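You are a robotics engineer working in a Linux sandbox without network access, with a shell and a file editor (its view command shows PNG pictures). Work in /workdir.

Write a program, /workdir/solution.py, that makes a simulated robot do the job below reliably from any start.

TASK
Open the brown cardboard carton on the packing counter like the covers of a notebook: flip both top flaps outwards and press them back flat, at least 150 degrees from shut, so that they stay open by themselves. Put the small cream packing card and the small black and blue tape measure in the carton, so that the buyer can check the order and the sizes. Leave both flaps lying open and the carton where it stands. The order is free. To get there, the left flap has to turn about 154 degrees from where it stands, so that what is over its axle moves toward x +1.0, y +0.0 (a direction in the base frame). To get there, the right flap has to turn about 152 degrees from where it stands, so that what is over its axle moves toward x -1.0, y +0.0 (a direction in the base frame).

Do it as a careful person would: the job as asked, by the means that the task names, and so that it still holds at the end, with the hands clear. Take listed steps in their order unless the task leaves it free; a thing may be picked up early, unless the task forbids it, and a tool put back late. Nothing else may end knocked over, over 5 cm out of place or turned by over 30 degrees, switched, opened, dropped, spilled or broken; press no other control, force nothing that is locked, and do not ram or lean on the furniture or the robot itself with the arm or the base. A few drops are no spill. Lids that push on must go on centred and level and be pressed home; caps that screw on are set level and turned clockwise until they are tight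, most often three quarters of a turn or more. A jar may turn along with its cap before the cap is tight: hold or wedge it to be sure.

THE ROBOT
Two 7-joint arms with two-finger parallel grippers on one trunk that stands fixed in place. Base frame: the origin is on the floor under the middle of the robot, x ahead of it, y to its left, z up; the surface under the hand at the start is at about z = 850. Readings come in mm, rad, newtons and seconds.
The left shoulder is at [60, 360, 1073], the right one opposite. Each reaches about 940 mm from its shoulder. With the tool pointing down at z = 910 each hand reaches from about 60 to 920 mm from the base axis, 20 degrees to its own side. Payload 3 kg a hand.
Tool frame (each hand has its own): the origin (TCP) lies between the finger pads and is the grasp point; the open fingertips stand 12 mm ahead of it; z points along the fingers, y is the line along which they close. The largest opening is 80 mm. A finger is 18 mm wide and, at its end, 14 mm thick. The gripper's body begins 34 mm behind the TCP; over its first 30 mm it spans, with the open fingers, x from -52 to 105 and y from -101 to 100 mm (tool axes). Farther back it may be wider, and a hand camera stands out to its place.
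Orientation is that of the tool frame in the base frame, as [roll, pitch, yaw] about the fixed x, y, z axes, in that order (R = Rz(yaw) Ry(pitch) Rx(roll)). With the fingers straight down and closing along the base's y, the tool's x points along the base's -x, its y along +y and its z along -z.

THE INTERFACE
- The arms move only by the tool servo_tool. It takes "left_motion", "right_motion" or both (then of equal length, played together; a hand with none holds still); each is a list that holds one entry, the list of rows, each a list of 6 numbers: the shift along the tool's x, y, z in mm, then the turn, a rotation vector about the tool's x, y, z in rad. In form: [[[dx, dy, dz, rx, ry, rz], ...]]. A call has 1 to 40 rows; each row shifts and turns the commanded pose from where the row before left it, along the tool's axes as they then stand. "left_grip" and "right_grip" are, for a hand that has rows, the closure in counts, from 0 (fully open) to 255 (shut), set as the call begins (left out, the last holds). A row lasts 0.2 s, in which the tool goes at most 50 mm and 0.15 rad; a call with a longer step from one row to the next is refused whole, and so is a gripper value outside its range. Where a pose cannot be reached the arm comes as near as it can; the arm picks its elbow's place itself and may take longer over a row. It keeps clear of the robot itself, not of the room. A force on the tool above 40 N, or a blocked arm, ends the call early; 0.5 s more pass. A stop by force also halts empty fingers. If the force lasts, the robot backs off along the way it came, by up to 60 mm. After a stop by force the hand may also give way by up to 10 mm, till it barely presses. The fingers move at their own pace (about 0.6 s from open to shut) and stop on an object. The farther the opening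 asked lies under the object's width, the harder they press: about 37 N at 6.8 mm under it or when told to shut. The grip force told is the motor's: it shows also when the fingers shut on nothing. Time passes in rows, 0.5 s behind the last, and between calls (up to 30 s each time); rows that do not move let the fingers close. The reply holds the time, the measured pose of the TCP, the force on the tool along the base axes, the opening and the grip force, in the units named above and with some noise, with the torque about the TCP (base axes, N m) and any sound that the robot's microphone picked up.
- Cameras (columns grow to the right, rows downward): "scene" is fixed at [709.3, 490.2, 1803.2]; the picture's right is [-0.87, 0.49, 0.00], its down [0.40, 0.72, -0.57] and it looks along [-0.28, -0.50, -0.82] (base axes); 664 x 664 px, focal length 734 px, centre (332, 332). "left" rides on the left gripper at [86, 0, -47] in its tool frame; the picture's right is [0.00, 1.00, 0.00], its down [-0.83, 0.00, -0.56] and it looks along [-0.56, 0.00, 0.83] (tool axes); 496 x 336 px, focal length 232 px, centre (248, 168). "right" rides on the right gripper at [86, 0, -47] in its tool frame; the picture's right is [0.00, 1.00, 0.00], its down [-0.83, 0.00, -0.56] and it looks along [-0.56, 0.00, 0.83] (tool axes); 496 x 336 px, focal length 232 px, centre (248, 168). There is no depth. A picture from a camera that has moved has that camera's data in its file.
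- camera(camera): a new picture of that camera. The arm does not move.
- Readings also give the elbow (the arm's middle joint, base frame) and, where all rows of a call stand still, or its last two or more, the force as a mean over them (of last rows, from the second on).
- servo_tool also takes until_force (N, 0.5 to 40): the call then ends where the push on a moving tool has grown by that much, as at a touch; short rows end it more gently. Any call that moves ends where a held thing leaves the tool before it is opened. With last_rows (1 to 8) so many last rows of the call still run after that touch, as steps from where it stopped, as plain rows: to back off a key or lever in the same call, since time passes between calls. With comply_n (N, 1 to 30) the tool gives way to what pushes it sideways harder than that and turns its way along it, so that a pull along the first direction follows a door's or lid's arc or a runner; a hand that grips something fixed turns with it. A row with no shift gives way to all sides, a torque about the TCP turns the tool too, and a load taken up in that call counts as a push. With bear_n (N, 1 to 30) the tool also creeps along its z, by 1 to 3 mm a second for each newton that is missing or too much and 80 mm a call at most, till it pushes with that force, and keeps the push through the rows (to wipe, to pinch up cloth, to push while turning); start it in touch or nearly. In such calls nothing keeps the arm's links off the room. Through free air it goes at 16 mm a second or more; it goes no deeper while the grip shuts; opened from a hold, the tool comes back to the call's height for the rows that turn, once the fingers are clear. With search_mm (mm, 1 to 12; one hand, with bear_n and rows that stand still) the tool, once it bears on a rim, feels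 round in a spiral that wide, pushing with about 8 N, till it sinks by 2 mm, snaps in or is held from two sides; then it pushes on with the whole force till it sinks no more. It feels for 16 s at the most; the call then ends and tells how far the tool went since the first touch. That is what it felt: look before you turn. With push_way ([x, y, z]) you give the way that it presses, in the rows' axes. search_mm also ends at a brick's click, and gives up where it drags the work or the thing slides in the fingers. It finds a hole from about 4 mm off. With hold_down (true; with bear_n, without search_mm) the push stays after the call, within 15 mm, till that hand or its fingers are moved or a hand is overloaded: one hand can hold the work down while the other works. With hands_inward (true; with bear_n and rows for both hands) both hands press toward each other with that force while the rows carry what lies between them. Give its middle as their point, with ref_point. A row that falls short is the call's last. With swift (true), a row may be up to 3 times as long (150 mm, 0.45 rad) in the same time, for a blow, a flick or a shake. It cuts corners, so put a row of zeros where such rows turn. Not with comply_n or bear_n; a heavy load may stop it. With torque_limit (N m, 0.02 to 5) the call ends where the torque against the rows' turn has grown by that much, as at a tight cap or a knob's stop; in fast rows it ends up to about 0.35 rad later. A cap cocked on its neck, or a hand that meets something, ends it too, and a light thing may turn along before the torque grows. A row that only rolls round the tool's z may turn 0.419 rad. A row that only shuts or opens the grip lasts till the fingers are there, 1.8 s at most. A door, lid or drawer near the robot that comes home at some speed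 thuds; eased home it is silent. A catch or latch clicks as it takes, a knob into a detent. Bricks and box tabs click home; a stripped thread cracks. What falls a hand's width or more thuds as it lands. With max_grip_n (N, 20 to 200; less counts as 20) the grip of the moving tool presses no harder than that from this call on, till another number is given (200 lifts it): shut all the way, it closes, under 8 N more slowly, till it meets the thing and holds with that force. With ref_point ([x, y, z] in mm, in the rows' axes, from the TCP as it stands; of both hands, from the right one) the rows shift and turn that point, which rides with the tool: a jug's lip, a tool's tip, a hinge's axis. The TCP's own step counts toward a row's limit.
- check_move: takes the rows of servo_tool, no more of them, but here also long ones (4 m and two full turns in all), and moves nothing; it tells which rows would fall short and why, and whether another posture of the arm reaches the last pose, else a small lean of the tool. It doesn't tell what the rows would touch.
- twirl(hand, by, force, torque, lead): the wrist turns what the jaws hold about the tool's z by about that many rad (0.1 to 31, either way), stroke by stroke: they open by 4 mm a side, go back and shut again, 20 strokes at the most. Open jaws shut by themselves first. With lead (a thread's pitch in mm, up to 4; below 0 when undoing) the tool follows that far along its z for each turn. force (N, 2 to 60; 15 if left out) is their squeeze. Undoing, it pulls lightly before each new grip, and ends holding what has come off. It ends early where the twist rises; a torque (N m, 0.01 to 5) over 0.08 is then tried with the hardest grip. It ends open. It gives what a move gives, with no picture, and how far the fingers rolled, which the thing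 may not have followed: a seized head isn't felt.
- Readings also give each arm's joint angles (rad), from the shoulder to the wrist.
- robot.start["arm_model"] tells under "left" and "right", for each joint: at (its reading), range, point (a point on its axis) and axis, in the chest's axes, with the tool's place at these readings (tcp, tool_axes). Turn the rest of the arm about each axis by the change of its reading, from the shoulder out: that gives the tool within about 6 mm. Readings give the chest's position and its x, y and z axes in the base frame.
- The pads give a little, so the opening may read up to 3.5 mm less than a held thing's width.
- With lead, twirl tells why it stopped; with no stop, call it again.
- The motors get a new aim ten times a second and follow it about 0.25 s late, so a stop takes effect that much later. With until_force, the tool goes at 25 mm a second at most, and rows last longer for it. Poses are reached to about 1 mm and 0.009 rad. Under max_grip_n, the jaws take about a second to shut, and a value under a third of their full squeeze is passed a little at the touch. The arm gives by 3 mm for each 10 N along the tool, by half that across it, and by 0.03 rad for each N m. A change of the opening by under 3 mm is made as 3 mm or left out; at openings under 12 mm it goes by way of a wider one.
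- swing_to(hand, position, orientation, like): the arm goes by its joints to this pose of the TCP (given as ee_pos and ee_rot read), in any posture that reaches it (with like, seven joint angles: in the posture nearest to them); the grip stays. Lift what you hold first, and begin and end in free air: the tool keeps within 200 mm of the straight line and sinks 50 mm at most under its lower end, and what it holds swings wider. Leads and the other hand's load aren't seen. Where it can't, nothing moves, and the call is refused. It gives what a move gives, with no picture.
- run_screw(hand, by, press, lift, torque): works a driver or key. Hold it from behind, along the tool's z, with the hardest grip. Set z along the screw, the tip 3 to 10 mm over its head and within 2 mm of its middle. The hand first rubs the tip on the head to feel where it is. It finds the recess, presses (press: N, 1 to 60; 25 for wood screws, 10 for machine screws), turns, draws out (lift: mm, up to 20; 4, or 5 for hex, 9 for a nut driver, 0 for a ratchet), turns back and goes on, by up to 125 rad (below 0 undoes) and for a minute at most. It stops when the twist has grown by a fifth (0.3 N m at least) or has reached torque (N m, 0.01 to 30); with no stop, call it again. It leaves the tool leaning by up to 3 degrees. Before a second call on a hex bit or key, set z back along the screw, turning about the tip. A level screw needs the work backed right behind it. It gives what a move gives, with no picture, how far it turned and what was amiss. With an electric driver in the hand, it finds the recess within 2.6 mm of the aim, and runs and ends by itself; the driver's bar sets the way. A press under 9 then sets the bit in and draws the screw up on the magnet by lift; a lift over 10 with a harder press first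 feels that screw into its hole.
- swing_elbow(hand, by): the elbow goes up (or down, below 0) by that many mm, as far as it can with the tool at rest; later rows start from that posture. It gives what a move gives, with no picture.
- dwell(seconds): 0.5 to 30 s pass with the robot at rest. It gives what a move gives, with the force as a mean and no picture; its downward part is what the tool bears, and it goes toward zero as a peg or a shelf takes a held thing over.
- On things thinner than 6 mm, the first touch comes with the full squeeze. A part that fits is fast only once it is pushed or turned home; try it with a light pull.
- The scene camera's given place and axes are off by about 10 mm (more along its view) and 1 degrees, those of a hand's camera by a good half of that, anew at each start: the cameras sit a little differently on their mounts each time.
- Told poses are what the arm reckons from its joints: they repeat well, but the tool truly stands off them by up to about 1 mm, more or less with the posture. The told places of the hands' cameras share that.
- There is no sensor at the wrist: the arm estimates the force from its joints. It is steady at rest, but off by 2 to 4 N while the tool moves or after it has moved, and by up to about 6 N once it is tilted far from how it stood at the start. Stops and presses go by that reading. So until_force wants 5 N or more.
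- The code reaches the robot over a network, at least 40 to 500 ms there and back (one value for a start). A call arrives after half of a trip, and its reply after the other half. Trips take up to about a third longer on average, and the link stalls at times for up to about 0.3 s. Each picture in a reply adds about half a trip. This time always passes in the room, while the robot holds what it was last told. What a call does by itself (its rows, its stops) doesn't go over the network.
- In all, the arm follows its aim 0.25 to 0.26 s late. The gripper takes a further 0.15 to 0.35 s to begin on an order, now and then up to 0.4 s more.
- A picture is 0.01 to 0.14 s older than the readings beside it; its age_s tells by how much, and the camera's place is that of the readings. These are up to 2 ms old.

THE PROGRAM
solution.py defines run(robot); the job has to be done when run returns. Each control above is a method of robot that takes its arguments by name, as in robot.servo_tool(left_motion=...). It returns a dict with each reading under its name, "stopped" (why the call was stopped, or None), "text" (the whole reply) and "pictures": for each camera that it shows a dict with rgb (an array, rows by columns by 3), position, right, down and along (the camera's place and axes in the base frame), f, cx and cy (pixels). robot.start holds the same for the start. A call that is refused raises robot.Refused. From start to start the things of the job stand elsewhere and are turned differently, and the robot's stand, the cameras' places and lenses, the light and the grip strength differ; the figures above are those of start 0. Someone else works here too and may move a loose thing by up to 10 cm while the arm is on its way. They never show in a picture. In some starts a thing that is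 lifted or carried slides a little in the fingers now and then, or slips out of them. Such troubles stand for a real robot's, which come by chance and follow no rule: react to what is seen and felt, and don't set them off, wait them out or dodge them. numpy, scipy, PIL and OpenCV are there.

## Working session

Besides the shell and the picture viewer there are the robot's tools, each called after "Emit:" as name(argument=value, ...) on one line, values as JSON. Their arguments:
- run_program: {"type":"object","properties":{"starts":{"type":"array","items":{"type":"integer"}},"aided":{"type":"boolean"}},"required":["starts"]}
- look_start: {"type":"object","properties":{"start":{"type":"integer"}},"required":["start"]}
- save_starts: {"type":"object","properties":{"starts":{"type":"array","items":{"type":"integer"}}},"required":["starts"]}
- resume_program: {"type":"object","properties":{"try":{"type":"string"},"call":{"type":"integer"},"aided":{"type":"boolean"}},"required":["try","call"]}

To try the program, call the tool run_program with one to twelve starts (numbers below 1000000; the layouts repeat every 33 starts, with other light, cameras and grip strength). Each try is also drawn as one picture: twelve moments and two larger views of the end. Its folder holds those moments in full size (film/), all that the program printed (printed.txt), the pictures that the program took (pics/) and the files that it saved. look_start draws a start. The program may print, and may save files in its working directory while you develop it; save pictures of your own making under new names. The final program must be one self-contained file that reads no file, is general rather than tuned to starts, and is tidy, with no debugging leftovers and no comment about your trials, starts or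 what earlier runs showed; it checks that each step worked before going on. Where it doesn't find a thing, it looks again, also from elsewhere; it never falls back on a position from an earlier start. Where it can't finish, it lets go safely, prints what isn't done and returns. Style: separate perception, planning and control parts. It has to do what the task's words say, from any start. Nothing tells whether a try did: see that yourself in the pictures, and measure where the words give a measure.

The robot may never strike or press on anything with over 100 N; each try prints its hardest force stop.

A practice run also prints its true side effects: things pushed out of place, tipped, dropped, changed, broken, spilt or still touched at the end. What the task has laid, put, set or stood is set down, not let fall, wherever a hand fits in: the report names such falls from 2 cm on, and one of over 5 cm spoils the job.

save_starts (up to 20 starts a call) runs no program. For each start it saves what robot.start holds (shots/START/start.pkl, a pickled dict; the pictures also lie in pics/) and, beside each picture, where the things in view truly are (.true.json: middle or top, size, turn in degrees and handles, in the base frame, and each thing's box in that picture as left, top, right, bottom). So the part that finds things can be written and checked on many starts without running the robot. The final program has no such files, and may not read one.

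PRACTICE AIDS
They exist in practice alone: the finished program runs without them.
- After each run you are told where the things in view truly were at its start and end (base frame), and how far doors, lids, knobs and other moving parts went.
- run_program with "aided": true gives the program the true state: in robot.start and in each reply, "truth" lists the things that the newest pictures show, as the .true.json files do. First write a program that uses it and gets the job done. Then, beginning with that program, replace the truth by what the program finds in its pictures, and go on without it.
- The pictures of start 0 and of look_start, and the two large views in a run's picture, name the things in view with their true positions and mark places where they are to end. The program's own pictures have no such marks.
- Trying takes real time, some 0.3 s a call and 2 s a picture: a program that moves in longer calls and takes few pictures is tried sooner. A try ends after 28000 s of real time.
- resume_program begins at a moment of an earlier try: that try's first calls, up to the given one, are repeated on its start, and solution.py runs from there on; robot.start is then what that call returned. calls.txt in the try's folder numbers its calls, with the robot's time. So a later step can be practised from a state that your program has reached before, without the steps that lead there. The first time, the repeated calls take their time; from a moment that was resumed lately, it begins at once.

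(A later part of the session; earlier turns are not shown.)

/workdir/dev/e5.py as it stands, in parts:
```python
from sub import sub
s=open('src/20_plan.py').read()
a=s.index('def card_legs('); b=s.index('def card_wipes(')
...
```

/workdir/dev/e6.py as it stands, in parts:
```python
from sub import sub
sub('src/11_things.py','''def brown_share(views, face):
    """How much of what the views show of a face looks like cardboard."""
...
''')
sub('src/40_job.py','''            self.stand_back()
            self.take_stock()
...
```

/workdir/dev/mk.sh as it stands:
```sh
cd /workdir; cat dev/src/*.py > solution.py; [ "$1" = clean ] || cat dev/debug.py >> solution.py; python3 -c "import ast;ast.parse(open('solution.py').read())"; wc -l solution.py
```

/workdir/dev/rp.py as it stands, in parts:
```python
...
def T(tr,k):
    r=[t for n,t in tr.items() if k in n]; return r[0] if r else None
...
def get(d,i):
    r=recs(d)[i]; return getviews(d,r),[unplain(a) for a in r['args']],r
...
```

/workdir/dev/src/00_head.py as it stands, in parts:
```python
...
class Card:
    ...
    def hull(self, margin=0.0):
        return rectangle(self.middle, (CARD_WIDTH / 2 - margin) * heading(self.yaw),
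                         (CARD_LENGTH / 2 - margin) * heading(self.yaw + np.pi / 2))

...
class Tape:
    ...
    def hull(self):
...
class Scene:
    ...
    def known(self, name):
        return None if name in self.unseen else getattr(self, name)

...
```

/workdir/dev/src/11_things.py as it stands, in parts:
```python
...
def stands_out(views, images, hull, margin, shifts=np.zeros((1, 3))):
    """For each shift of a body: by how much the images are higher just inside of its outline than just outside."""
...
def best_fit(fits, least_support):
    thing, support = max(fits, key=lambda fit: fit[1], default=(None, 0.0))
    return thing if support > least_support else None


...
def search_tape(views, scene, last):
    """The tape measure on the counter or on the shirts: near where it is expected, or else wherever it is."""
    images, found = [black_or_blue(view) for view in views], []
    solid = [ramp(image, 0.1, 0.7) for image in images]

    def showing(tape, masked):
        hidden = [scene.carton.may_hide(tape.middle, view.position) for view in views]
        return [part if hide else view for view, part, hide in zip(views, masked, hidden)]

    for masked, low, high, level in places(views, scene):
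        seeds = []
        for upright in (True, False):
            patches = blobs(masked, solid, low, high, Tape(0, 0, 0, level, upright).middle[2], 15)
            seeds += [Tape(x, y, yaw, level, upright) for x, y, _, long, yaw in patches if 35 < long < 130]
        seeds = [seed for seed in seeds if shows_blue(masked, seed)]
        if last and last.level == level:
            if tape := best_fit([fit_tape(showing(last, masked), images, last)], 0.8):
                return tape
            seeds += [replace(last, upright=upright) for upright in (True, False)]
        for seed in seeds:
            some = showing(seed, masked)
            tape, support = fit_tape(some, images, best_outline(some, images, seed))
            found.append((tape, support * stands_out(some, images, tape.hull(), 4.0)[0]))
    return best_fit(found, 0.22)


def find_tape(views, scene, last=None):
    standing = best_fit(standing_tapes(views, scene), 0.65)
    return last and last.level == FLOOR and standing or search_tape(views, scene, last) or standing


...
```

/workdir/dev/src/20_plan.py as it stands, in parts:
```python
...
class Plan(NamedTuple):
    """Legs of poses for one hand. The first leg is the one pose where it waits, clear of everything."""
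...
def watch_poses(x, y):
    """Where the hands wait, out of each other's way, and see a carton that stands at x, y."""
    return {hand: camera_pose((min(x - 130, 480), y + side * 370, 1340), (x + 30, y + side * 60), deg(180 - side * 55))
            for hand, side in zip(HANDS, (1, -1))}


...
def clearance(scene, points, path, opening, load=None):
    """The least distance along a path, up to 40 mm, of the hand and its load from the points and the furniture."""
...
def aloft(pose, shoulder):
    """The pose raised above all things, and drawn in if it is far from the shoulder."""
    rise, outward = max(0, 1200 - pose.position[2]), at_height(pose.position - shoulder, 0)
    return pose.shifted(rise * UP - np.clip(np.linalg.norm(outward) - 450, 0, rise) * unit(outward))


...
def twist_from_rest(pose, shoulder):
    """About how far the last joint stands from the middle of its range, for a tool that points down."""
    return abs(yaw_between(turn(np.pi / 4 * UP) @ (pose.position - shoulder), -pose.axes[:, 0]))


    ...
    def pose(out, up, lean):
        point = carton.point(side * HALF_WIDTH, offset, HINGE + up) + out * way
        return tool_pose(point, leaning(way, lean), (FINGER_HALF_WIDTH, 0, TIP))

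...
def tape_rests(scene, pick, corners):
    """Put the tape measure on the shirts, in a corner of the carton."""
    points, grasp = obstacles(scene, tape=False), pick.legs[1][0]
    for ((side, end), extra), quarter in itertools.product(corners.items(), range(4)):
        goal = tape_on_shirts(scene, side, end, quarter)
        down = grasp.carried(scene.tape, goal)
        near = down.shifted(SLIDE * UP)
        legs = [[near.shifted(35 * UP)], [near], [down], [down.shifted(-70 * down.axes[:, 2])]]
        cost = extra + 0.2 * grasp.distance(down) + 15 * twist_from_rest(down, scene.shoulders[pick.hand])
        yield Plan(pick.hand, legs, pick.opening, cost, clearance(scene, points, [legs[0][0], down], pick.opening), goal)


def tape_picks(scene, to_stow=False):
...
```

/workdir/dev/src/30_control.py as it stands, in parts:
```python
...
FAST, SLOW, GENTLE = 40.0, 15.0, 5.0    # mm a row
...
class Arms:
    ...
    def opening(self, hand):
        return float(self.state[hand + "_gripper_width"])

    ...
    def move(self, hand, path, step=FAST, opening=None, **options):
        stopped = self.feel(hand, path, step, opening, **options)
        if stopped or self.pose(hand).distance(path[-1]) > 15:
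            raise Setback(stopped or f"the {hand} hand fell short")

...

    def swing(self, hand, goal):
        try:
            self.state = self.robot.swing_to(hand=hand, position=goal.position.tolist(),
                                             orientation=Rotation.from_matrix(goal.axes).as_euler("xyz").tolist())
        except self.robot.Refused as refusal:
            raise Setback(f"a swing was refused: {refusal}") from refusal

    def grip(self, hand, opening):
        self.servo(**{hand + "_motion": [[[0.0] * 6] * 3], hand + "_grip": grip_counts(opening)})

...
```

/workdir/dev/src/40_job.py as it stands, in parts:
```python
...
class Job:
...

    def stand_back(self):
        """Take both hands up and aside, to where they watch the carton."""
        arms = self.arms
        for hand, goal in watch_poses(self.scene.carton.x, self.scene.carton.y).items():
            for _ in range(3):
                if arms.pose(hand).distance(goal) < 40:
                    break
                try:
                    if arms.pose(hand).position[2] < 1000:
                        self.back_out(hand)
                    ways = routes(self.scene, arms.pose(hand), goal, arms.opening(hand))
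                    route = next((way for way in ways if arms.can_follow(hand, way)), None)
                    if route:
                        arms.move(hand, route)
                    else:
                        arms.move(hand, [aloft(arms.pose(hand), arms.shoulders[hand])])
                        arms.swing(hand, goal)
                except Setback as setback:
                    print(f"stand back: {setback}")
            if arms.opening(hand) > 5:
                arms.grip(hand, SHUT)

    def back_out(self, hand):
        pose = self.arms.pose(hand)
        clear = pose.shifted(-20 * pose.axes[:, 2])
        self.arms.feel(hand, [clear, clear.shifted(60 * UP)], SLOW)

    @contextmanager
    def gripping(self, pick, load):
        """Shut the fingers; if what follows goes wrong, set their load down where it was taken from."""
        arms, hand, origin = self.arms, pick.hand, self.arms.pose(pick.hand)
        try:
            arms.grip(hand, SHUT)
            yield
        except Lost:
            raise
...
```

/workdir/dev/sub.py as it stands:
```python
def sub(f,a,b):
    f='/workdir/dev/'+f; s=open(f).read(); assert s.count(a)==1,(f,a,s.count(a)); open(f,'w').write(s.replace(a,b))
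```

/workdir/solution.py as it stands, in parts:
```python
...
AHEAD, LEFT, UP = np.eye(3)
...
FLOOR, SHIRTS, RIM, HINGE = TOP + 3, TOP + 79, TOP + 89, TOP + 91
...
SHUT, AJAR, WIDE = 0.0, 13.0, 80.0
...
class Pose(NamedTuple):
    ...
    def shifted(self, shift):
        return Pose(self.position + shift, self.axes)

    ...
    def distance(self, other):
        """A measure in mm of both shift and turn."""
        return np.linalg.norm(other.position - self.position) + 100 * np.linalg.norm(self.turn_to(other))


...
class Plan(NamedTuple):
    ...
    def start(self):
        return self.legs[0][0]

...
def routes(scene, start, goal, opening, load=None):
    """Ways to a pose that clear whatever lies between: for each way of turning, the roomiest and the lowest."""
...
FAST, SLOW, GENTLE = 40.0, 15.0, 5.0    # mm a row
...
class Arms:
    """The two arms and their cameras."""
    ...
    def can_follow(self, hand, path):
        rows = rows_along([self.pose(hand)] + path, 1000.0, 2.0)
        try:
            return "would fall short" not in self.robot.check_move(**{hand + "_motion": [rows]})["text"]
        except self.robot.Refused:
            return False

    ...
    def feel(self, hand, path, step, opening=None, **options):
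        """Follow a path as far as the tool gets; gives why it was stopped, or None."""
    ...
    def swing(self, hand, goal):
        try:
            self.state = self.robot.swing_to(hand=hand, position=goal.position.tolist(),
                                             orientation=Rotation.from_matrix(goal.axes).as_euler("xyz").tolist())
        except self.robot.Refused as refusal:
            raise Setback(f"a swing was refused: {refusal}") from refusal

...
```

```bash
cd /workdir/dev; cat > e1.py <<'EOF'
from sub import sub
sub('src/11_things.py','''            found.append((tape, support * stands_out(some, images, tape.hull(), 4.0)[0]))
    return best_fit(found, 0.22)
''','''            found.append((tape, support * stands_out(some, images, tape.hull(), 4.0)[0]))
    if len(views) > 1 and (known := scene.known("tape")):
        # From afar, standing and lying look alike; but it cannot have fallen over without moving.
        found = [(tape, score) for tape, score in found
                 if tape.upright == known.upright or np.hypot(tape.x - known.x, tape.y - known.y) > 25]
    return best_fit(found, 0.22)
''')
EOF
python3 e1.py; cat > t47.py <<'EOF'
exec(open('/workdir/dev/rp.py').read())
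for d,i in [('055_start110',13),('055_start121',20),('055_start121',25),('046_start22',20)]:
    views,(sc,last),r=get(d,i); sc.tape=last; t=T(r['truth'],'tape measure'); print(last,sc.unseen,find_tape(views,sc,last),t['centre'])
EOF
python3 t47.py; cat ../runs/055_start113/calls.txt | sed -n '135,146p' | cut -c1-120
```

```text
Tape(x=np.float64(688.3643837821429), y=np.float64(27.97563794816301), yaw=np.float64(2.077482308903904), level=929.0, upright=True) set() Tape(x=np.float64(699.168664435317), y=np.float64(49.672013728612704), yaw=np.float64(0.37443478706008565), level=929.0, upright=True) [690.0, 30.0, 961.0]
Tape(x=np.float64(704.544943561492), y=np.float64(211.54141279894048), yaw=np.float64(2.7889994128477515), level=929.0, upright=True) set() Tape(x=np.float64(705.3725206648345), y=np.float64(216.2992462222588), yaw=np.float64(2.8189945330789183), level=929.0, upright=True) [706.0, 213.0, 961.0]
Tape(x=np.float64(705.3725206648345), y=np.float64(216.2992462222588), yaw=np.float64(2.8189945330789183), level=929.0, upright=True) set() Tape(x=np.float64(710.472138392541), y=np.float64(209.71259036161797), yaw=np.float64(2.809283446060775), level=929.0, upright=True) [704.0, 213.0, 961.0]
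Tape(x=np.float64(706.5377342759991), y=np.float64(210.14647912044023), yaw=np.float64(2.7689554661468674), level=929.0, upright=True) set() Tape(x=np.float64(706.4864372998912), y=np.float64(219.98651165368497), yaw=np.float64(0.7906853751288934), level=929.0, upright=True) [710.0, 211.0, 961.0]
135 228.4 s servo_tool
136 228.5 s camera
137 230.2 s servo_tool
138 230.2 s camera
139 232.5 s servo_tool
140 232.6 s camera
141 232.8 s camera
142 233.0 s check_move
143 234.8 s servo_tool
144 234.9 s check_move
145 235.1 s check_move
146 235.2 s check_move
```

```bash
cd /workdir/dev; cat > e1.py <<'EOF'
from sub import sub
sub('src/11_things.py','''    if len(views) > 1 and (known := scene.known("tape")):
        # From afar, standing and lying look alike; but it cannot have fallen over without moving.
        found = [(tape, score) for tape, score in found
                 if tape.upright == known.upright or np.hypot(tape.x - known.x, tape.y - known.y) > 25]
    return best_fit(found, 0.22)
''','''    tape, known = best_fit(found, 0.22), scene.known("tape")
    # From afar, standing and lying may look alike; but it cannot have fallen over without moving.
    unmoved = tape and known and len(views) > 1 and np.hypot(tape.x - known.x, tape.y - known.y) < 25
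    return known if unmoved else tape
''')
sub('src/20_plan.py','''        cost = extra + 0.2 * grasp.distance(down) + 15 * twist_from_rest(down, scene.shoulders[pick.hand])
        yield Plan(pick.hand, legs, pick.opening, cost, clearance(scene, points, [legs[0][0], down], pick.opening), goal)
''','''        cost = extra + 0.2 * grasp.distance(down) + 15 * twist_from_rest(down, scene.shoulders[pick.hand])
        room = clearance(scene, points, [legs[0][0], down], pick.opening)
        yield Plan(pick.hand, legs, pick.opening, cost, room, goal)
''')
EOF
python3 e1.py; python3 t47.py | cut -c130-; cd ..; cat dev/src/*.py > solution.py; cat >> solution.py <<'EOF'
def run(robot):
    np.set_printoptions(precision=1,suppress=True)
    arms=Arms(robot); hand='right'
    print(arms.pose(hand).position, arms.state['right_joint angles'])
    p=aloft(arms.pose(hand),arms.shoulders[hand]); print(p.position, arms.can_follow(hand,[p]))
    print(arms.feel(hand,[p],FAST)); print(arms.pose(hand).position, arms.state['right_joint angles'])
    goal=watch_poses(643,38)[hand]
    print(arms.can_follow(hand,[goal]))
    arms.swing(hand,goal); print(arms.pose(hand).position, arms.state['right_joint angles'])
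EOF
```

```text
ue) set() Tape(x=np.float64(688.3643837821429), y=np.float64(27.97563794816301), yaw=np.float64(2.077482308903904), level=929.0, upright=True) [690.0, 30.0, 961.0]
rue) set() Tape(x=np.float64(704.544943561492), y=np.float64(211.54141279894048), yaw=np.float64(2.7889994128477515), level=929.0, upright=True) [706.0, 213.0, 961.0]
rue) set() Tape(x=np.float64(705.3725206648345), y=np.float64(216.2992462222588), yaw=np.float64(2.8189945330789183), level=929.0, upright=True) [704.0, 213.0, 961.0]
True) set() Tape(x=np.float64(706.5377342759991), y=np.float64(210.14647912044023), yaw=np.float64(2.7689554661468674), level=929.0, upright=True) [710.0, 211.0, 961.0]
```

Emit:
resume_program(try="055_start113", call=143)

```text
start 113: the program ran to its end; ended at 240 s after 4 calls; force stops 0; side effects: none; picture: runs/056_start113/film.png
truly, at the start (base frame, mm): left flap middle [706.0, 50.0, 952.0], turned to 10.8 degrees (shut 0.0, open 170.0); right flap middle [584.0, 26.0, 954.0], turned to 12.9 degrees (shut 0.0, open 170.0); packing card middle [510.0, -370.0, 850.0], turned -90.0 degrees; unsealed red-marked Brivenn t-shirt carton middle [645.0, 38.0, 895.0], turned -169.0 degrees; tape measure middle [501.0, 349.0, 883.0], turned 20.0 degrees; rubber stamp middle [680.0, -280.0, 889.0], turned -90.0 degrees; bagged t-shirt middle [644.0, 36.0, 917.0]; bagged t-shirt middle [644.0, 38.0, 892.0]; bagged t-shirt middle [645.0, 41.0, 867.0]; lid middle [900.0, 150.0, 1060.0], turned -90.0 degrees
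truly, at the end (base frame, mm): left flap middle [815.0, 75.0, 953.0], turned to 167.6 degrees (shut 0.0, open 170.0); right flap middle [473.0, 2.0, 955.0], turned to 165.6 degrees (shut 0.0, open 170.0); packing card middle [671.0, -108.0, 890.0], turned -169.0 degrees; unsealed red-marked Brivenn t-shirt carton middle [644.0, 38.0, 895.0], turned -168.0 degrees; tape measure middle [609.0, 196.0, 887.0], turned 13.0 degrees; rubber stamp middle [680.0, -280.0, 889.0], turned -90.0 degrees
truly, parts that move: left flap turns from 0 (shut) to 170 (open) degrees: 10.8 at the start, 10.8 to 167.6 on the way, 167.6 at the end; right flap turns from 0 (shut) to 170 (open) degrees: 12.9 at the start, 0 to 165.6 on the way, 165.6 at the end; cash box key turns from 0 (shut) to 90 (open) degrees: 0 at the start, 0 to 0 on the way, 0 at the end; cash box lid turns from 0 (shut) to 105 (open) degrees: -0 at the start, -0 to -0 on the way, -0 at the end
[ 651.5 -118.9 1033.9] [0.661, 0.447, -0.208, 1.548, 2.864, -0.574, 0.452]
[ 497.7 -181.7 1200. ] False
None
[ 644.3 -121.  1040.8] [0.672, 0.417, -0.213, 1.58, 2.854, -0.572, 0.461]
False
[ 529.4 -258.9 1296.5] [-1.192, -0.541, 0.99, 1.703, 0.508, 1.758, -1.141]
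```

```bash
cd /workdir/dev; cat > e1.py <<'EOF'
from sub import sub
s=open('src/40_job.py').read()
a=s.index('    def stand_back'); b=s.index('    @contextmanager')
new='''    def stand_back(self):
        """Take both hands up and aside, to where they watch the carton."""
        for hand, goal in watch_poses(self.scene.carton.x, self.scene.carton.y).items():
            for _ in range(3):
                try:
                    if self.arms.pose(hand).distance(goal) > 40:
                        self.withdraw(hand, goal)
                except Setback as setback:
                    print(f"stand back: {setback}")
            if self.arms.opening(hand) > 5:
                self.arms.grip(hand, SHUT)

    def withdraw(self, hand, goal):
        """Back out from among the things, and go to a pose; by the joints, if the arm can follow no way there."""
        arms, pose = self.arms, self.arms.pose(hand)
        if pose.position[2] < HINGE + 60:
            clear = pose.shifted(-20 * pose.axes[:, 2])
            arms.feel(hand, [clear, clear.shifted(60 * UP)], SLOW)
        for route in routes(self.scene, arms.pose(hand), goal, arms.opening(hand)):
            if arms.can_follow(hand, route):
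                arms.move(hand, route)
                return
        arms.feel(hand, [aloft(arms.pose(hand), arms.shoulders[hand])], FAST)
        if arms.pose(hand).position[2] > HINGE + 80:
            arms.swing(hand, goal)

'''
open('src/40_job.py','w').write(s[:a]+new+s[b:])
sub('src/30_control.py','''    def swing(self, hand, goal):
        try:
            self.state = self.robot.swing_to(hand=hand, position=goal.position.tolist(),
                                             orientation=Rotation.from_matrix(goal.axes).as_euler("xyz").tolist())
''','''    def swing(self, hand, goal):
        """Go by the joints, into the posture that is most like the one at the start."""
        orientation = Rotation.from_matrix(goal.axes).as_euler("xyz").tolist()
        try:
            self.state = self.robot.swing_to(hand=hand, position=goal.position.tolist(), orientation=orientation,
                                             like=list(self.robot.start[hand + "_joint angles"]))
''')
EOF
python3 e1.py; cd ..; cat dev/src/*.py > solution.py; cat >> solution.py <<'EOF'
def run(robot):
    np.set_printoptions(precision=1,suppress=True)
    arms=Arms(robot); hand='right'
    robot.start['right_joint angles']=[0.251, -0.161, 0.093, 1.808, 0.014, 1.494, 0.34]
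    goal=watch_poses(643,38)[hand]
    arms.swing(hand,goal); print(arms.pose(hand).position, arms.state['right_joint angles'])
EOF
```

```text
(no output)
```

Emit:
resume_program(try="055_start113", call=143)

```text
start 113: the program ran to its end; ended at 240 s after 1 calls; force stops 0; side effects: none; picture: runs/057_start113/film.png
truly, at the start (base frame, mm): left flap middle [706.0, 50.0, 952.0], turned to 10.8 degrees (shut 0.0, open 170.0); right flap middle [584.0, 26.0, 954.0], turned to 12.9 degrees (shut 0.0, open 170.0); packing card middle [510.0, -370.0, 850.0], turned -90.0 degrees; unsealed red-marked Brivenn t-shirt carton middle [645.0, 38.0, 895.0], turned -169.0 degrees; tape measure middle [501.0, 349.0, 883.0], turned 20.0 degrees; rubber stamp middle [680.0, -280.0, 889.0], turned -90.0 degrees; bagged t-shirt middle [644.0, 36.0, 917.0]; bagged t-shirt middle [644.0, 38.0, 892.0]; bagged t-shirt middle [645.0, 41.0, 867.0]; lid middle [900.0, 150.0, 1060.0], turned -90.0 degrees
truly, at the end (base frame, mm): left flap middle [815.0, 75.0, 953.0], turned to 167.6 degrees (shut 0.0, open 170.0); right flap middle [473.0, 2.0, 955.0], turned to 165.6 degrees (shut 0.0, open 170.0); packing card middle [671.0, -108.0, 890.0], turned -169.0 degrees; unsealed red-marked Brivenn t-shirt carton middle [644.0, 38.0, 895.0], turned -168.0 degrees; tape measure middle [609.0, 196.0, 887.0], turned 13.0 degrees; rubber stamp middle [680.0, -280.0, 889.0], turned -90.0 degrees
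truly, parts that move: left flap turns from 0 (shut) to 170 (open) degrees: 10.8 at the start, 10.8 to 167.6 on the way, 167.6 at the end; right flap turns from 0 (shut) to 170 (open) degrees: 12.9 at the start, 12.9 to 165.6 on the way, 165.6 at the end; cash box key turns from 0 (shut) to 90 (open) degrees: 0 at the start, 0 to 0 on the way, 0 at the end; top packing counter drawer slides from 0 (shut) to 488 (open) mm: 0 at the start, 0 to 0 on the way, 0 at the end
[ 529.2 -259.2 1296.5] [1.079, -0.312, -0.726, 1.731, -0.15, 1.634, -0.592]
```

```bash
cd /workdir; sh dev/mk.sh
```

```text
2055 solution.py
```

Emit:
run_program(starts=[155,143,154,159,160,164,165,166,147,157,161,162], aided=true)

```text
start 155: the program ran to its end; ended at 280 s after 141 calls; force stops 0; side effects: none; picture: runs/058_start155/film.png
truly, at the start (base frame, mm): left flap middle [727.0, -14.0, 952.0], turned to 10.8 degrees (shut 0.0, open 170.0); right flap middle [669.0, 95.0, 954.0], turned to 12.9 degrees (shut 0.0, open 170.0); packing card middle [610.0, -420.0, 850.0], turned -90.0 degrees; unsealed red-marked Brivenn t-shirt carton middle [698.0, 40.0, 895.0], turned 118.0 degrees; tape measure middle [807.0, 304.0, 883.0], turned -58.0 degrees
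truly, at the end (base frame, mm): left flap middle [777.0, -114.0, 952.0], turned to 168.8 degrees (shut 0.0, open 170.0); right flap middle [617.0, 197.0, 955.0], turned to 165.5 degrees (shut 0.0, open 170.0); packing card middle [552.0, -39.0, 888.0], turned -63.0 degrees; unsealed red-marked Brivenn t-shirt carton middle [697.0, 42.0, 895.0], turned 117.0 degrees; tape measure middle [840.0, 116.0, 887.0], turned -63.0 degrees
truly, parts that move: left flap turns from 0 (shut) to 170 (open) degrees: 10.8 at the start, 10.8 to 168.8 on the way, 168.8 at the end; right flap turns from 0 (shut) to 170 (open) degrees: 12.9 at the start, 0.6 to 165.5 on the way, 165.5 at the end; top packing counter drawer slides from 0 (shut) to 488 (open) mm: 0 at the start, 0 to 0 on the way, 0 at the end; cash box key turns from 0 (shut) to 90 (open) degrees: 0 at the start, 0 to 0 on the way, 0 at the end; iron heat dial turns from 0 (shut) to 270 (open) degrees: 0 at the start, 0 to 0 on the way, 0 at the end; cash box lid turns from 0 (shut) to 105 (open) degrees: -0 at the start, -0 to -0 on the way, -0 at the end
Done.

start 143: the program ran to its end; ended at 305 s after 155 calls; force stops 0; side effects: none; picture: runs/058_start143/film.png
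truly, at the start (base frame, mm): left flap middle [600.0, -29.0, 952.0], turned to 10.8 degrees (shut 0.0, open 170.0); right flap middle [536.0, 77.0, 954.0], turned to 12.9 degrees (shut 0.0, open 170.0); packing card middle [460.0, -370.0, 850.0], turned -90.0 degrees; unsealed red-marked Brivenn t-shirt carton middle [568.0, 24.0, 895.0], turned 121.0 degrees; tape measure middle [558.0, 361.0, 883.0], turned -73.0 degrees; bagged t-shirt middle [565.0, 25.0, 917.0]; lid middle [850.0, 150.0, 1060.0], turned -90.0 degrees; rubber stamp middle [630.0, -280.0, 889.0], turned -90.0 degrees; water bottle middle [850.0, 150.0, 956.0], turned -90.0 degrees
truly, at the end (base frame, mm): left flap middle [658.0, -125.0, 953.0], turned to 168.0 degrees (shut 0.0, open 170.0); right flap middle [476.0, 174.0, 954.0], turned to 166.8 degrees (shut 0.0, open 170.0); packing card middle [428.0, -65.0, 888.0], turned -59.0 degrees; unsealed red-marked Brivenn t-shirt carton middle [567.0, 24.0, 895.0], turned 121.0 degrees; tape measure middle [703.0, 108.0, 887.0], turned 121.0 degrees; rubber stamp middle [630.0, -280.0, 889.0], turned -90.0 degrees
truly, parts that move: left flap turns from 0 (shut) to 170 (open) degrees: 10.8 at the start, 10.8 to 168 on the way, 168 at the end; right flap turns from 0 (shut) to 170 (open) degrees: 12.9 at the start, 1.1 to 166.8 on the way, 166.8 at the end; cash box key turns from 0 (shut) to 90 (open) degrees: 0 at the start, 0 to 0 on the way, 0 at the end; cash box lid turns from 0 (shut) to 105 (open) degrees: -0 at the start, -0 to -0 on the way, -0 at the end; top packing counter drawer slides from 0 (shut) to 488 (open) mm: 0 at the start, 0 to 0 on the way, 0 at the end
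Done.

start 154: the program ran to its end; ended at 356 s after 160 calls; force stops 0; side effects: none; picture: runs/058_start154/film.png
truly, at the start (base frame, mm): left flap middle [668.0, 113.0, 952.0], turned to 10.8 degrees (shut 0.0, open 170.0); right flap middle [552.0, 159.0, 954.0], turned to 12.9 degrees (shut 0.0, open 170.0); packing card middle [460.0, -370.0, 850.0], turned -90.0 degrees; unsealed red-marked Brivenn t-shirt carton middle [610.0, 136.0, 895.0], turned 159.0 degrees; tape measure middle [385.0, 332.0, 883.0], turned 132.0 degrees; bagged t-shirt middle [608.0, 135.0, 917.0]; bagged t-shirt middle [610.0, 137.0, 892.0]; lid middle [850.0, 150.0, 1060.0], turned -90.0 degrees; rubber stamp middle [630.0, -280.0, 889.0], turned -90.0 degrees
truly, at the end (base frame, mm): left flap middle [771.0, 71.0, 955.0], turned to 166.3 degrees (shut 0.0, open 170.0); right flap middle [447.0, 202.0, 955.0], turned to 166.1 degrees (shut 0.0, open 170.0); packing card middle [543.0, -16.0, 889.0], turned -22.0 degrees; unsealed red-marked Brivenn t-shirt carton middle [609.0, 136.0, 895.0], turned 158.0 degrees; tape measure middle [668.0, 283.0, 887.0], turned 158.0 degrees; rubber stamp middle [630.0, -280.0, 889.0], turned -90.0 degrees
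truly, parts that move: left flap turns from 0 (shut) to 170 (open) degrees: 10.8 at the start, 10.8 to 166.3 on the way, 166.3 at the end; right flap turns from 0 (shut) to 170 (open) degrees: 12.9 at the start, 0.3 to 166.1 on the way, 166.1 at the end; iron heat dial turns from 0 (shut) to 270 (open) degrees: 0 at the start, 0 to 0 on the way, 0 at the end; top packing counter drawer slides from 0 (shut) to 488 (open) mm: 0 at the start, 0 to 0 on the way, 0 at the end; cash box key turns from 0 (shut) to 90 (open) degrees: 0 at the start, 0 to 0 on the way, 0 at the end; cash box lid turns from 0 (shut) to 105 (open) degrees: -0 at the start, -0 to -0 on the way, -0 at the end
Done.

start 159: the program ran to its end; ended at 288 s after 138 calls; force stops 0; side effects: none; picture: runs/058_start159/film.png
truly, at the start (base frame, mm): left flap middle [715.0, -52.0, 952.0], turned to 10.8 degrees (shut 0.0, open 170.0); right flap middle [592.0, -34.0, 954.0], turned to 12.9 degrees (shut 0.0, open 170.0); packing card middle [460.0, -420.0, 850.0], turned -90.0 degrees; unsealed red-marked Brivenn t-shirt carton middle [654.0, -43.0, 895.0], turned 172.0 degrees; tape measure middle [563.0, 256.0, 883.0], turned -66.0 degrees; rubber stamp middle [630.0, -330.0, 889.0], turned -90.0 degrees; bagged t-shirt middle [652.0, -45.0, 917.0]; lid middle [850.0, 100.0, 1060.0], turned -90.0 degrees; bagged t-shirt middle [653.0, -42.0, 892.0]; bagged t-shirt middle [655.0, -40.0, 867.0]; ink pad middle [810.0, -320.0, 858.0], turned -90.0 degrees; cash box key middle [706.0, -559.0, 886.0], turned to 0.0 degrees (shut 0.0, open 90.0)
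truly, at the end (base frame, mm): left flap middle [825.0, -72.0, 951.0], turned to 169.7 degrees (shut 0.0, open 170.0); right flap middle [479.0, -14.0, 955.0], turned to 166.0 degrees (shut 0.0, open 170.0); packing card middle [634.0, -196.0, 892.0], turned -11.0 degrees; unsealed red-marked Brivenn t-shirt carton middle [652.0, -43.0, 895.0], turned 170.0 degrees; tape measure middle [678.0, 118.0, 887.0], turned 170.0 degrees; lid middle [867.0, 143.0, 1060.0], turned -91.0 degrees; rubber stamp middle [630.0, -330.0, 889.0], turned -90.0 degrees
truly, parts that move: left flap turns from 0 (shut) to 170 (open) degrees: 10.8 at the start, 10.8 to 169.7 on the way, 169.7 at the end; right flap turns from 0 (shut) to 170 (open) degrees: 12.9 at the start, -0 to 166 on the way, 166 at the end; cash box key turns from 0 (shut) to 90 (open) degrees: 0 at the start, 0 to 0 on the way, 0 at the end; cash box lid turns from 0 (shut) to 105 (open) degrees: -0 at the start, -0 to -0 on the way, -0 at the end; top packing counter drawer slides from 0 (shut) to 488 (open) mm: 0 at the start, 0 to 0 on the way, 0 at the end
Done.

start 160: the program ran to its end; ended at 262 s after 139 calls; force stops 0; side effects: none; picture: runs/058_start160/film.png
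truly, at the start (base frame, mm): left flap middle [631.0, 235.0, 952.0], turned to 10.8 degrees (shut 0.0, open 170.0); right flap middle [535.0, 155.0, 954.0], turned to 12.9 degrees (shut 0.0, open 170.0); packing card middle [460.0, -270.0, 850.0], turned -90.0 degrees; unsealed red-marked Brivenn t-shirt carton middle [583.0, 195.0, 895.0], turned -140.0 degrees; tape measure middle [453.0, 482.0, 883.0], turned -164.0 degrees; bagged t-shirt middle [583.0, 192.0, 917.0]; bagged t-shirt middle [582.0, 195.0, 892.0]; bagged t-shirt middle [581.0, 198.0, 867.0]; handkerchief middle [529.0, 732.0, 863.0], its own corners [[704.0, 548.0, 865.0], [708.0, 884.0, 862.0], [373.0, 902.0, 864.0], [369.0, 565.0, 863.0]], 100% lying open; tabletop ironing board middle [530.0, 730.0, 856.0], turned 90.0 degrees; rubber stamp middle [630.0, -180.0, 889.0], turned -90.0 degrees
truly, at the end (base frame, mm): left flap middle [717.0, 306.0, 952.0], turned to 168.6 degrees (shut 0.0, open 170.0); right flap middle [448.0, 83.0, 956.0], turned to 165.0 degrees (shut 0.0, open 170.0); packing card middle [484.0, 307.0, 890.0], turned 40.0 degrees; unsealed red-marked Brivenn t-shirt carton middle [582.0, 194.0, 895.0], turned -140.0 degrees; tape measure middle [685.0, 70.0, 887.0], turned -139.0 degrees; rubber stamp middle [630.0, -180.0, 889.0], turned -90.0 degrees
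truly, parts that move: left flap turns from 0 (shut) to 170 (open) degrees: 10.8 at the start, 10.8 to 168.6 on the way, 168.6 at the end; right flap turns from 0 (shut) to 170 (open) degrees: 12.9 at the start, 2.6 to 165 on the way, 165 at the end; cash box key turns from 0 (shut) to 90 (open) degrees: 0 at the start, 0 to 0 on the way, 0 at the end; cash box lid turns from 0 (shut) to 105 (open) degrees: -0 at the start, -0 to -0 on the way, -0 at the end; top packing counter drawer slides from 0 (shut) to 488 (open) mm: 0 at the start, 0 to 0 on the way, 0 at the end
Done.

start 164: the program ran to its end; ended at 362 s after 215 calls; force stops 0; side effects: none; picture: runs/058_start164/film.png
truly, at the start (base frame, mm): left flap middle [532.0, 50.0, 952.0], turned to 10.8 degrees (shut 0.0, open 170.0); right flap middle [408.0, 50.0, 954.0], turned to 12.9 degrees (shut 0.0, open 170.0); packing card middle [360.0, -370.0, 850.0], turned -90.0 degrees; unsealed red-marked Brivenn t-shirt carton middle [470.0, 50.0, 895.0], turned -180.0 degrees; tape measure middle [455.0, 297.0, 883.0], turned -12.0 degrees; lid middle [750.0, 150.0, 1060.0], turned -90.0 degrees; iron plug middle [835.0, 490.0, 1050.0], turned -90.0 degrees; water bottle middle [750.0, 150.0, 956.0], turned -90.0 degrees; tumbler middle [750.0, 270.0, 896.0], turned -90.0 degrees; bagged t-shirt middle [468.0, 48.0, 917.0]; pen pot middle [760.0, 410.0, 899.0], turned -90.0 degrees; bagged t-shirt middle [469.0, 51.0, 892.0]; rubber stamp middle [530.0, -280.0, 889.0], turned -90.0 degrees; bagged t-shirt middle [470.0, 53.0, 867.0]; iron cord middle [774.0, 524.0, 901.0]
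truly, at the end (base frame, mm): left flap middle [643.0, 50.0, 951.0], turned to 170.0 degrees (shut 0.0, open 170.0); right flap middle [293.0, 50.0, 955.0], turned to 165.7 degrees (shut 0.0, open 170.0); packing card middle [473.0, -115.0, 888.0], turned 0.0 degrees; unsealed red-marked Brivenn t-shirt carton middle [468.0, 50.0, 895.0], turned -180.0 degrees; tape measure middle [468.0, 213.0, 887.0], turned -178.0 degrees; rubber stamp middle [530.0, -280.0, 889.0], turned -90.0 degrees
truly, parts that move: left flap turns from 0 (shut) to 170 (open) degrees: 10.8 at the start, 10.8 to 170 on the way, 170 at the end; right flap turns from 0 (shut) to 170 (open) degrees: 12.9 at the start, -0 to 165.7 on the way, 165.7 at the end; cash box key turns from 0 (shut) to 90 (open) degrees: 0 at the start, 0 to 0 on the way, 0 at the end; cash box lid turns from 0 (shut) to 105 (open) degrees: -0 at the start, -0 to -0 on the way, -0 at the end; iron heat dial turns from 0 (shut) to 270 (open) degrees: 0 at the start, 0 to 0 on the way, 0 at the end; top packing counter drawer slides from 0 (shut) to 488 (open) mm: 0 at the start, 0 to 0 on the way, 0 at the end; right packing counter door turns from 0 (shut) to 108 (open) degrees: 0 at the start, 0 to 0 on the way, 0 at the end; shop scale tare button slides from 0 (shut) to 2 (open) mm: -0 at the start, -0 to -0 on the way, -0 at the end
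put the tape measure in: the tape is not where it was
put the card in: the card did not come to the edge
put the card in: the card did not come to the edge
put the card in: the card is not where it was
put the card in: the card did not come to the edge
Done.

start 165: the program ran to its end; ended at 268 s after 145 calls; force stops 0; side effects: none; picture: runs/058_start165/film.png
truly, at the start (base frame, mm): left flap middle [582.0, 100.0, 952.0], turned to 10.8 degrees (shut 0.0, open 170.0); right flap middle [458.0, 100.0, 954.0], turned to 12.9 degrees (shut 0.0, open 170.0); packing card middle [410.0, -320.0, 850.0], turned -90.0 degrees; unsealed red-marked Brivenn t-shirt carton middle [520.0, 100.0, 895.0], turned -180.0 degrees; tape measure middle [413.0, 384.0, 883.0], turned -16.0 degrees; lid middle [800.0, 200.0, 1060.0], turned -90.0 degrees; bagged t-shirt middle [518.0, 98.0, 917.0]; bagged t-shirt middle [519.0, 101.0, 892.0]; water bottle middle [800.0, 200.0, 956.0], turned -90.0 degrees; tumbler middle [800.0, 320.0, 896.0], turned -90.0 degrees; rubber stamp middle [580.0, -230.0, 889.0], turned -90.0 degrees; pen pot middle [810.0, 460.0, 899.0], turned -90.0 degrees
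truly, at the end (base frame, mm): left flap middle [691.0, 100.0, 951.0], turned to 170.0 degrees (shut 0.0, open 170.0); right flap middle [341.0, 99.0, 956.0], turned to 165.2 degrees (shut 0.0, open 170.0); packing card middle [511.0, 248.0, 890.0], turned 0.0 degrees; unsealed red-marked Brivenn t-shirt carton middle [515.0, 100.0, 895.0], turned -180.0 degrees; tape measure middle [516.0, -64.0, 887.0], turned 0.0 degrees; rubber stamp middle [580.0, -230.0, 889.0], turned -90.0 degrees
truly, parts that move: left flap turns from 0 (shut) to 170 (open) degrees: 10.8 at the start, 10.8 to 170 on the way, 170 at the end; right flap turns from 0 (shut) to 170 (open) degrees: 12.9 at the start, -0 to 165.2 on the way, 165.2 at the end; cash box key turns from 0 (shut) to 90 (open) degrees: 0 at the start, 0 to 0 on the way, 0 at the end; cash box lid turns from 0 (shut) to 105 (open) degrees: -0 at the start, -0 to -0 on the way, -0 at the end; top packing counter drawer slides from 0 (shut) to 488 (open) mm: 0 at the start, 0 to 0 on the way, 0 at the end
put the tape measure in: the tape is not where it was
Done.

start 166: the program ran to its end; ended at 248 s after 143 calls; force stops 0; side effects: none; picture: runs/058_start166/film.png
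truly, at the start (base frame, mm): left flap middle [599.0, 110.0, 952.0], turned to 10.8 degrees (shut 0.0, open 170.0); right flap middle [475.0, 102.0, 954.0], turned to 12.9 degrees (shut 0.0, open 170.0); packing card middle [410.0, -320.0, 850.0], turned -90.0 degrees; unsealed red-marked Brivenn t-shirt carton middle [537.0, 106.0, 895.0], turned -176.0 degrees; tape measure middle [332.0, 260.0, 883.0], turned 47.0 degrees; rubber stamp middle [580.0, -230.0, 889.0], turned -90.0 degrees; bagged t-shirt middle [535.0, 104.0, 917.0]; lid middle [800.0, 200.0, 1060.0], turned -90.0 degrees
truly, at the end (base frame, mm): left flap middle [712.0, 115.0, 952.0], turned to 168.8 degrees (shut 0.0, open 170.0); right flap middle [363.0, 98.0, 955.0], turned to 165.7 degrees (shut 0.0, open 170.0); packing card middle [513.0, -61.0, 888.0], turned 3.0 degrees; unsealed red-marked Brivenn t-shirt carton middle [537.0, 106.0, 895.0], turned -177.0 degrees; tape measure middle [530.0, 268.0, 887.0], turned 3.0 degrees; rubber stamp middle [580.0, -230.0, 889.0], turned -90.0 degrees
truly, parts that move: left flap turns from 0 (shut) to 170 (open) degrees: 10.8 at the start, 10.8 to 168.8 on the way, 168.8 at the end; right flap turns from 0 (shut) to 170 (open) degrees: 12.9 at the start, -0 to 165.7 on the way, 165.7 at the end; cash box key turns from 0 (shut) to 90 (open) degrees: 0 at the start, 0 to 0 on the way, 0 at the end; cash box lid turns from 0 (shut) to 105 (open) degrees: -0 at the start, -0 to -0 on the way, -0 at the end; iron heat dial turns from 0 (shut) to 270 (open) degrees: 0 at the start, 0 to 0 on the way, 0 at the end; top packing counter drawer slides from 0 (shut) to 488 (open) mm: 0 at the start, 0 to 0 on the way, 0 at the end
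Done.

start 147: the program ran to its end; ended at 270 s after 166 calls; force stops 0; side effects: none; picture: runs/058_start147/film.png
truly, at the start (base frame, mm): left flap middle [532.0, -50.0, 952.0], turned to 10.8 degrees (shut 0.0, open 170.0); right flap middle [408.0, -50.0, 954.0], turned to 12.9 degrees (shut 0.0, open 170.0); packing card middle [360.0, -470.0, 850.0], turned -90.0 degrees; unsealed red-marked Brivenn t-shirt carton middle [470.0, -50.0, 895.0], turned -180.0 degrees; tape measure middle [401.0, 195.0, 883.0], turned -120.0 degrees; rubber stamp middle [530.0, -380.0, 889.0], turned -90.0 degrees; lid middle [750.0, 50.0, 1060.0], turned -90.0 degrees; bagged t-shirt middle [468.0, -52.0, 917.0]; ink pad middle [710.0, -370.0, 858.0], turned -90.0 degrees; cash box lid middle [691.0, -610.0, 913.0], turned to -0.0 degrees (shut 0.0, open 105.0); cash box key middle [606.0, -609.0, 886.0], turned to 0.0 degrees (shut 0.0, open 90.0); bagged t-shirt middle [469.0, -49.0, 892.0]; cash box middle [690.0, -610.0, 880.0], turned 90.0 degrees; bagged t-shirt middle [470.0, -47.0, 867.0]; water bottle middle [750.0, 50.0, 956.0], turned -90.0 degrees
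truly, at the end (base frame, mm): left flap middle [643.0, -52.0, 952.0], turned to 169.2 degrees (shut 0.0, open 170.0); right flap middle [293.0, -47.0, 955.0], turned to 165.7 degrees (shut 0.0, open 170.0); packing card middle [461.0, 117.0, 889.0], turned 179.0 degrees; unsealed red-marked Brivenn t-shirt carton middle [468.0, -49.0, 895.0], turned 179.0 degrees; tape measure middle [465.0, -211.0, 887.0], turned -180.0 degrees; rubber stamp middle [530.0, -380.0, 889.0], turned -90.0 degrees
truly, parts that move: left flap turns from 0 (shut) to 170 (open) degrees: 10.8 at the start, 10.8 to 169.2 on the way, 169.2 at the end; right flap turns from 0 (shut) to 170 (open) degrees: 12.9 at the start, -0 to 165.7 on the way, 165.7 at the end; cash box lid turns from 0 (shut) to 105 (open) degrees: -0 at the start, -0 to -0 on the way, -0 at the end; cash box key turns from 0 (shut) to 90 (open) degrees: 0 at the start, 0 to 0 on the way, 0 at the end; top packing counter drawer slides from 0 (shut) to 488 (open) mm: 0 at the start, 0 to 0 on the way, 0 at the end
Done.

start 157: the program ran to its end; ended at 268 s after 132 calls; force stops 0; side effects: none; picture: runs/058_start157/film.png
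truly, at the start (base frame, mm): left flap middle [723.0, 21.0, 952.0], turned to 10.8 degrees (shut 0.0, open 170.0); right flap middle [689.0, -98.0, 954.0], turned to 12.9 degrees (shut 0.0, open 170.0); packing card middle [610.0, -420.0, 850.0], turned -90.0 degrees; unsealed red-marked Brivenn t-shirt carton middle [706.0, -38.0, 895.0], turned -106.0 degrees; tape measure middle [813.0, 322.0, 883.0], turned 135.0 degrees; rubber stamp middle [780.0, -330.0, 889.0], turned -90.0 degrees; bagged t-shirt middle [707.0, -40.0, 917.0]
truly, at the end (base frame, mm): left flap middle [756.0, 131.0, 955.0], turned to 165.7 degrees (shut 0.0, open 170.0); right flap middle [656.0, -204.0, 953.0], turned to 168.3 degrees (shut 0.0, open 170.0); unsealed red-marked Brivenn t-shirt carton middle [706.0, -36.0, 895.0], turned -107.0 degrees; tape measure middle [551.0, 10.0, 887.0], turned -106.0 degrees
truly, parts that move: left flap turns from 0 (shut) to 170 (open) degrees: 10.8 at the start, 3.2 to 165.7 on the way, 165.7 at the end; right flap turns from 0 (shut) to 170 (open) degrees: 12.9 at the start, 12.9 to 168.3 on the way, 168.3 at the end; top packing counter drawer slides from 0 (shut) to 488 (open) mm: 0 at the start, 0 to 0 on the way, 0 at the end; cash box key turns from 0 (shut) to 90 (open) degrees: 0 at the start, 0 to 0 on the way, 0 at the end; iron heat dial turns from 0 (shut) to 270 (open) degrees: 0 at the start, 0 to 0 on the way, 0 at the end; cash box lid turns from 0 (shut) to 105 (open) degrees: -0 at the start, -0 to -0 on the way, -0 at the end
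Done.

start 161: the program ran to its end; ended at 259 s after 121 calls; force stops 0; side effects: none; picture: runs/058_start161/film.png
truly, at the start (base frame, mm): left flap middle [510.0, 8.0, 952.0], turned to 10.8 degrees (shut 0.0, open 170.0); right flap middle [387.0, 22.0, 954.0], turned to 12.9 degrees (shut 0.0, open 170.0); packing card middle [360.0, -370.0, 850.0], turned -90.0 degrees; unsealed red-marked Brivenn t-shirt carton middle [449.0, 15.0, 895.0], turned 173.0 degrees; tape measure middle [650.0, 270.0, 883.0], turned 29.0 degrees; lid middle [750.0, 150.0, 1060.0], turned -90.0 degrees; rubber stamp middle [530.0, -280.0, 889.0], turned -90.0 degrees; bagged t-shirt middle [447.0, 13.0, 917.0]; bagged t-shirt middle [448.0, 16.0, 892.0]; water bottle middle [750.0, 150.0, 956.0], turned -90.0 degrees; bagged t-shirt middle [450.0, 18.0, 867.0]; ink pad middle [710.0, -270.0, 858.0], turned -90.0 degrees
truly, at the end (base frame, mm): left flap middle [619.0, -5.0, 951.0], turned to 169.4 degrees (shut 0.0, open 170.0); right flap middle [272.0, 36.0, 956.0], turned to 164.8 degrees (shut 0.0, open 170.0); packing card middle [399.0, -145.0, 888.0], turned -7.0 degrees; unsealed red-marked Brivenn t-shirt carton middle [445.0, 16.0, 895.0], turned 173.0 degrees; tape measure middle [462.0, 177.0, 887.0], turned 175.0 degrees
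truly, parts that move: left flap turns from 0 (shut) to 170 (open) degrees: 10.8 at the start, 10.8 to 169.4 on the way, 169.4 at the end; right flap turns from 0 (shut) to 170 (open) degrees: 12.9 at the start, -0 to 164.8 on the way, 164.8 at the end; cash box key turns from 0 (shut) to 90 (open) degrees: 0 at the start, 0 to 0 on the way, 0 at the end; cash box lid turns from 0 (shut) to 105 (open) degrees: -0 at the start, -0 to -0 on the way, -0 at the end; top packing counter drawer slides from 0 (shut) to 488 (open) mm: 0 at the start, 0 to 0 on the way, 0 at the end
Done.

start 162: the program ran to its end; ended at 297 s after 150 calls; force stops 0; side effects: none; picture: runs/058_start162/film.png
truly, at the start (base frame, mm): left flap middle [691.0, -130.0, 952.0], turned to 10.8 degrees (shut 0.0, open 170.0); right flap middle [568.0, -113.0, 954.0], turned to 12.9 degrees (shut 0.0, open 170.0); packing card middle [510.0, -470.0, 850.0], turned -90.0 degrees; unsealed red-marked Brivenn t-shirt carton middle [630.0, -122.0, 895.0], turned 172.0 degrees; tape measure middle [635.0, 201.0, 883.0], turned -99.0 degrees; lid middle [900.0, 50.0, 1060.0], turned -90.0 degrees; water bottle middle [900.0, 50.0, 956.0], turned -90.0 degrees; tumbler middle [900.0, 170.0, 896.0], turned -90.0 degrees; iron plug middle [985.0, 390.0, 1050.0], turned -90.0 degrees; bagged t-shirt middle [628.0, -124.0, 917.0]; pen pot middle [910.0, 310.0, 899.0], turned -90.0 degrees; bagged t-shirt middle [629.0, -121.0, 892.0]; rubber stamp middle [680.0, -380.0, 889.0], turned -90.0 degrees
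truly, at the end (base frame, mm): left flap middle [801.0, -146.0, 952.0], turned to 168.7 degrees (shut 0.0, open 170.0); right flap middle [455.0, -96.0, 955.0], turned to 165.7 degrees (shut 0.0, open 170.0); packing card middle [609.0, -285.0, 888.0], turned -8.0 degrees; unsealed red-marked Brivenn t-shirt carton middle [628.0, -121.0, 895.0], turned 172.0 degrees; tape measure middle [650.0, 40.0, 887.0], turned 172.0 degrees; rubber stamp middle [680.0, -380.0, 889.0], turned -90.0 degrees
truly, parts that move: left flap turns from 0 (shut) to 170 (open) degrees: 10.8 at the start, 10.8 to 168.7 on the way, 168.7 at the end; right flap turns from 0 (shut) to 170 (open) degrees: 12.9 at the start, -0 to 165.7 on the way, 165.7 at the end; cash box key turns from 0 (shut) to 90 (open) degrees: 0 at the start, 0 to 0 on the way, 0 at the end; top packing counter drawer slides from 0 (shut) to 488 (open) mm: 0 at the start, 0 to 0 on the way, 0 at the end; cash box lid turns from 0 (shut) to 105 (open) degrees: -0 at the start, -0 to -0 on the way, -0 at the end
Done.
```

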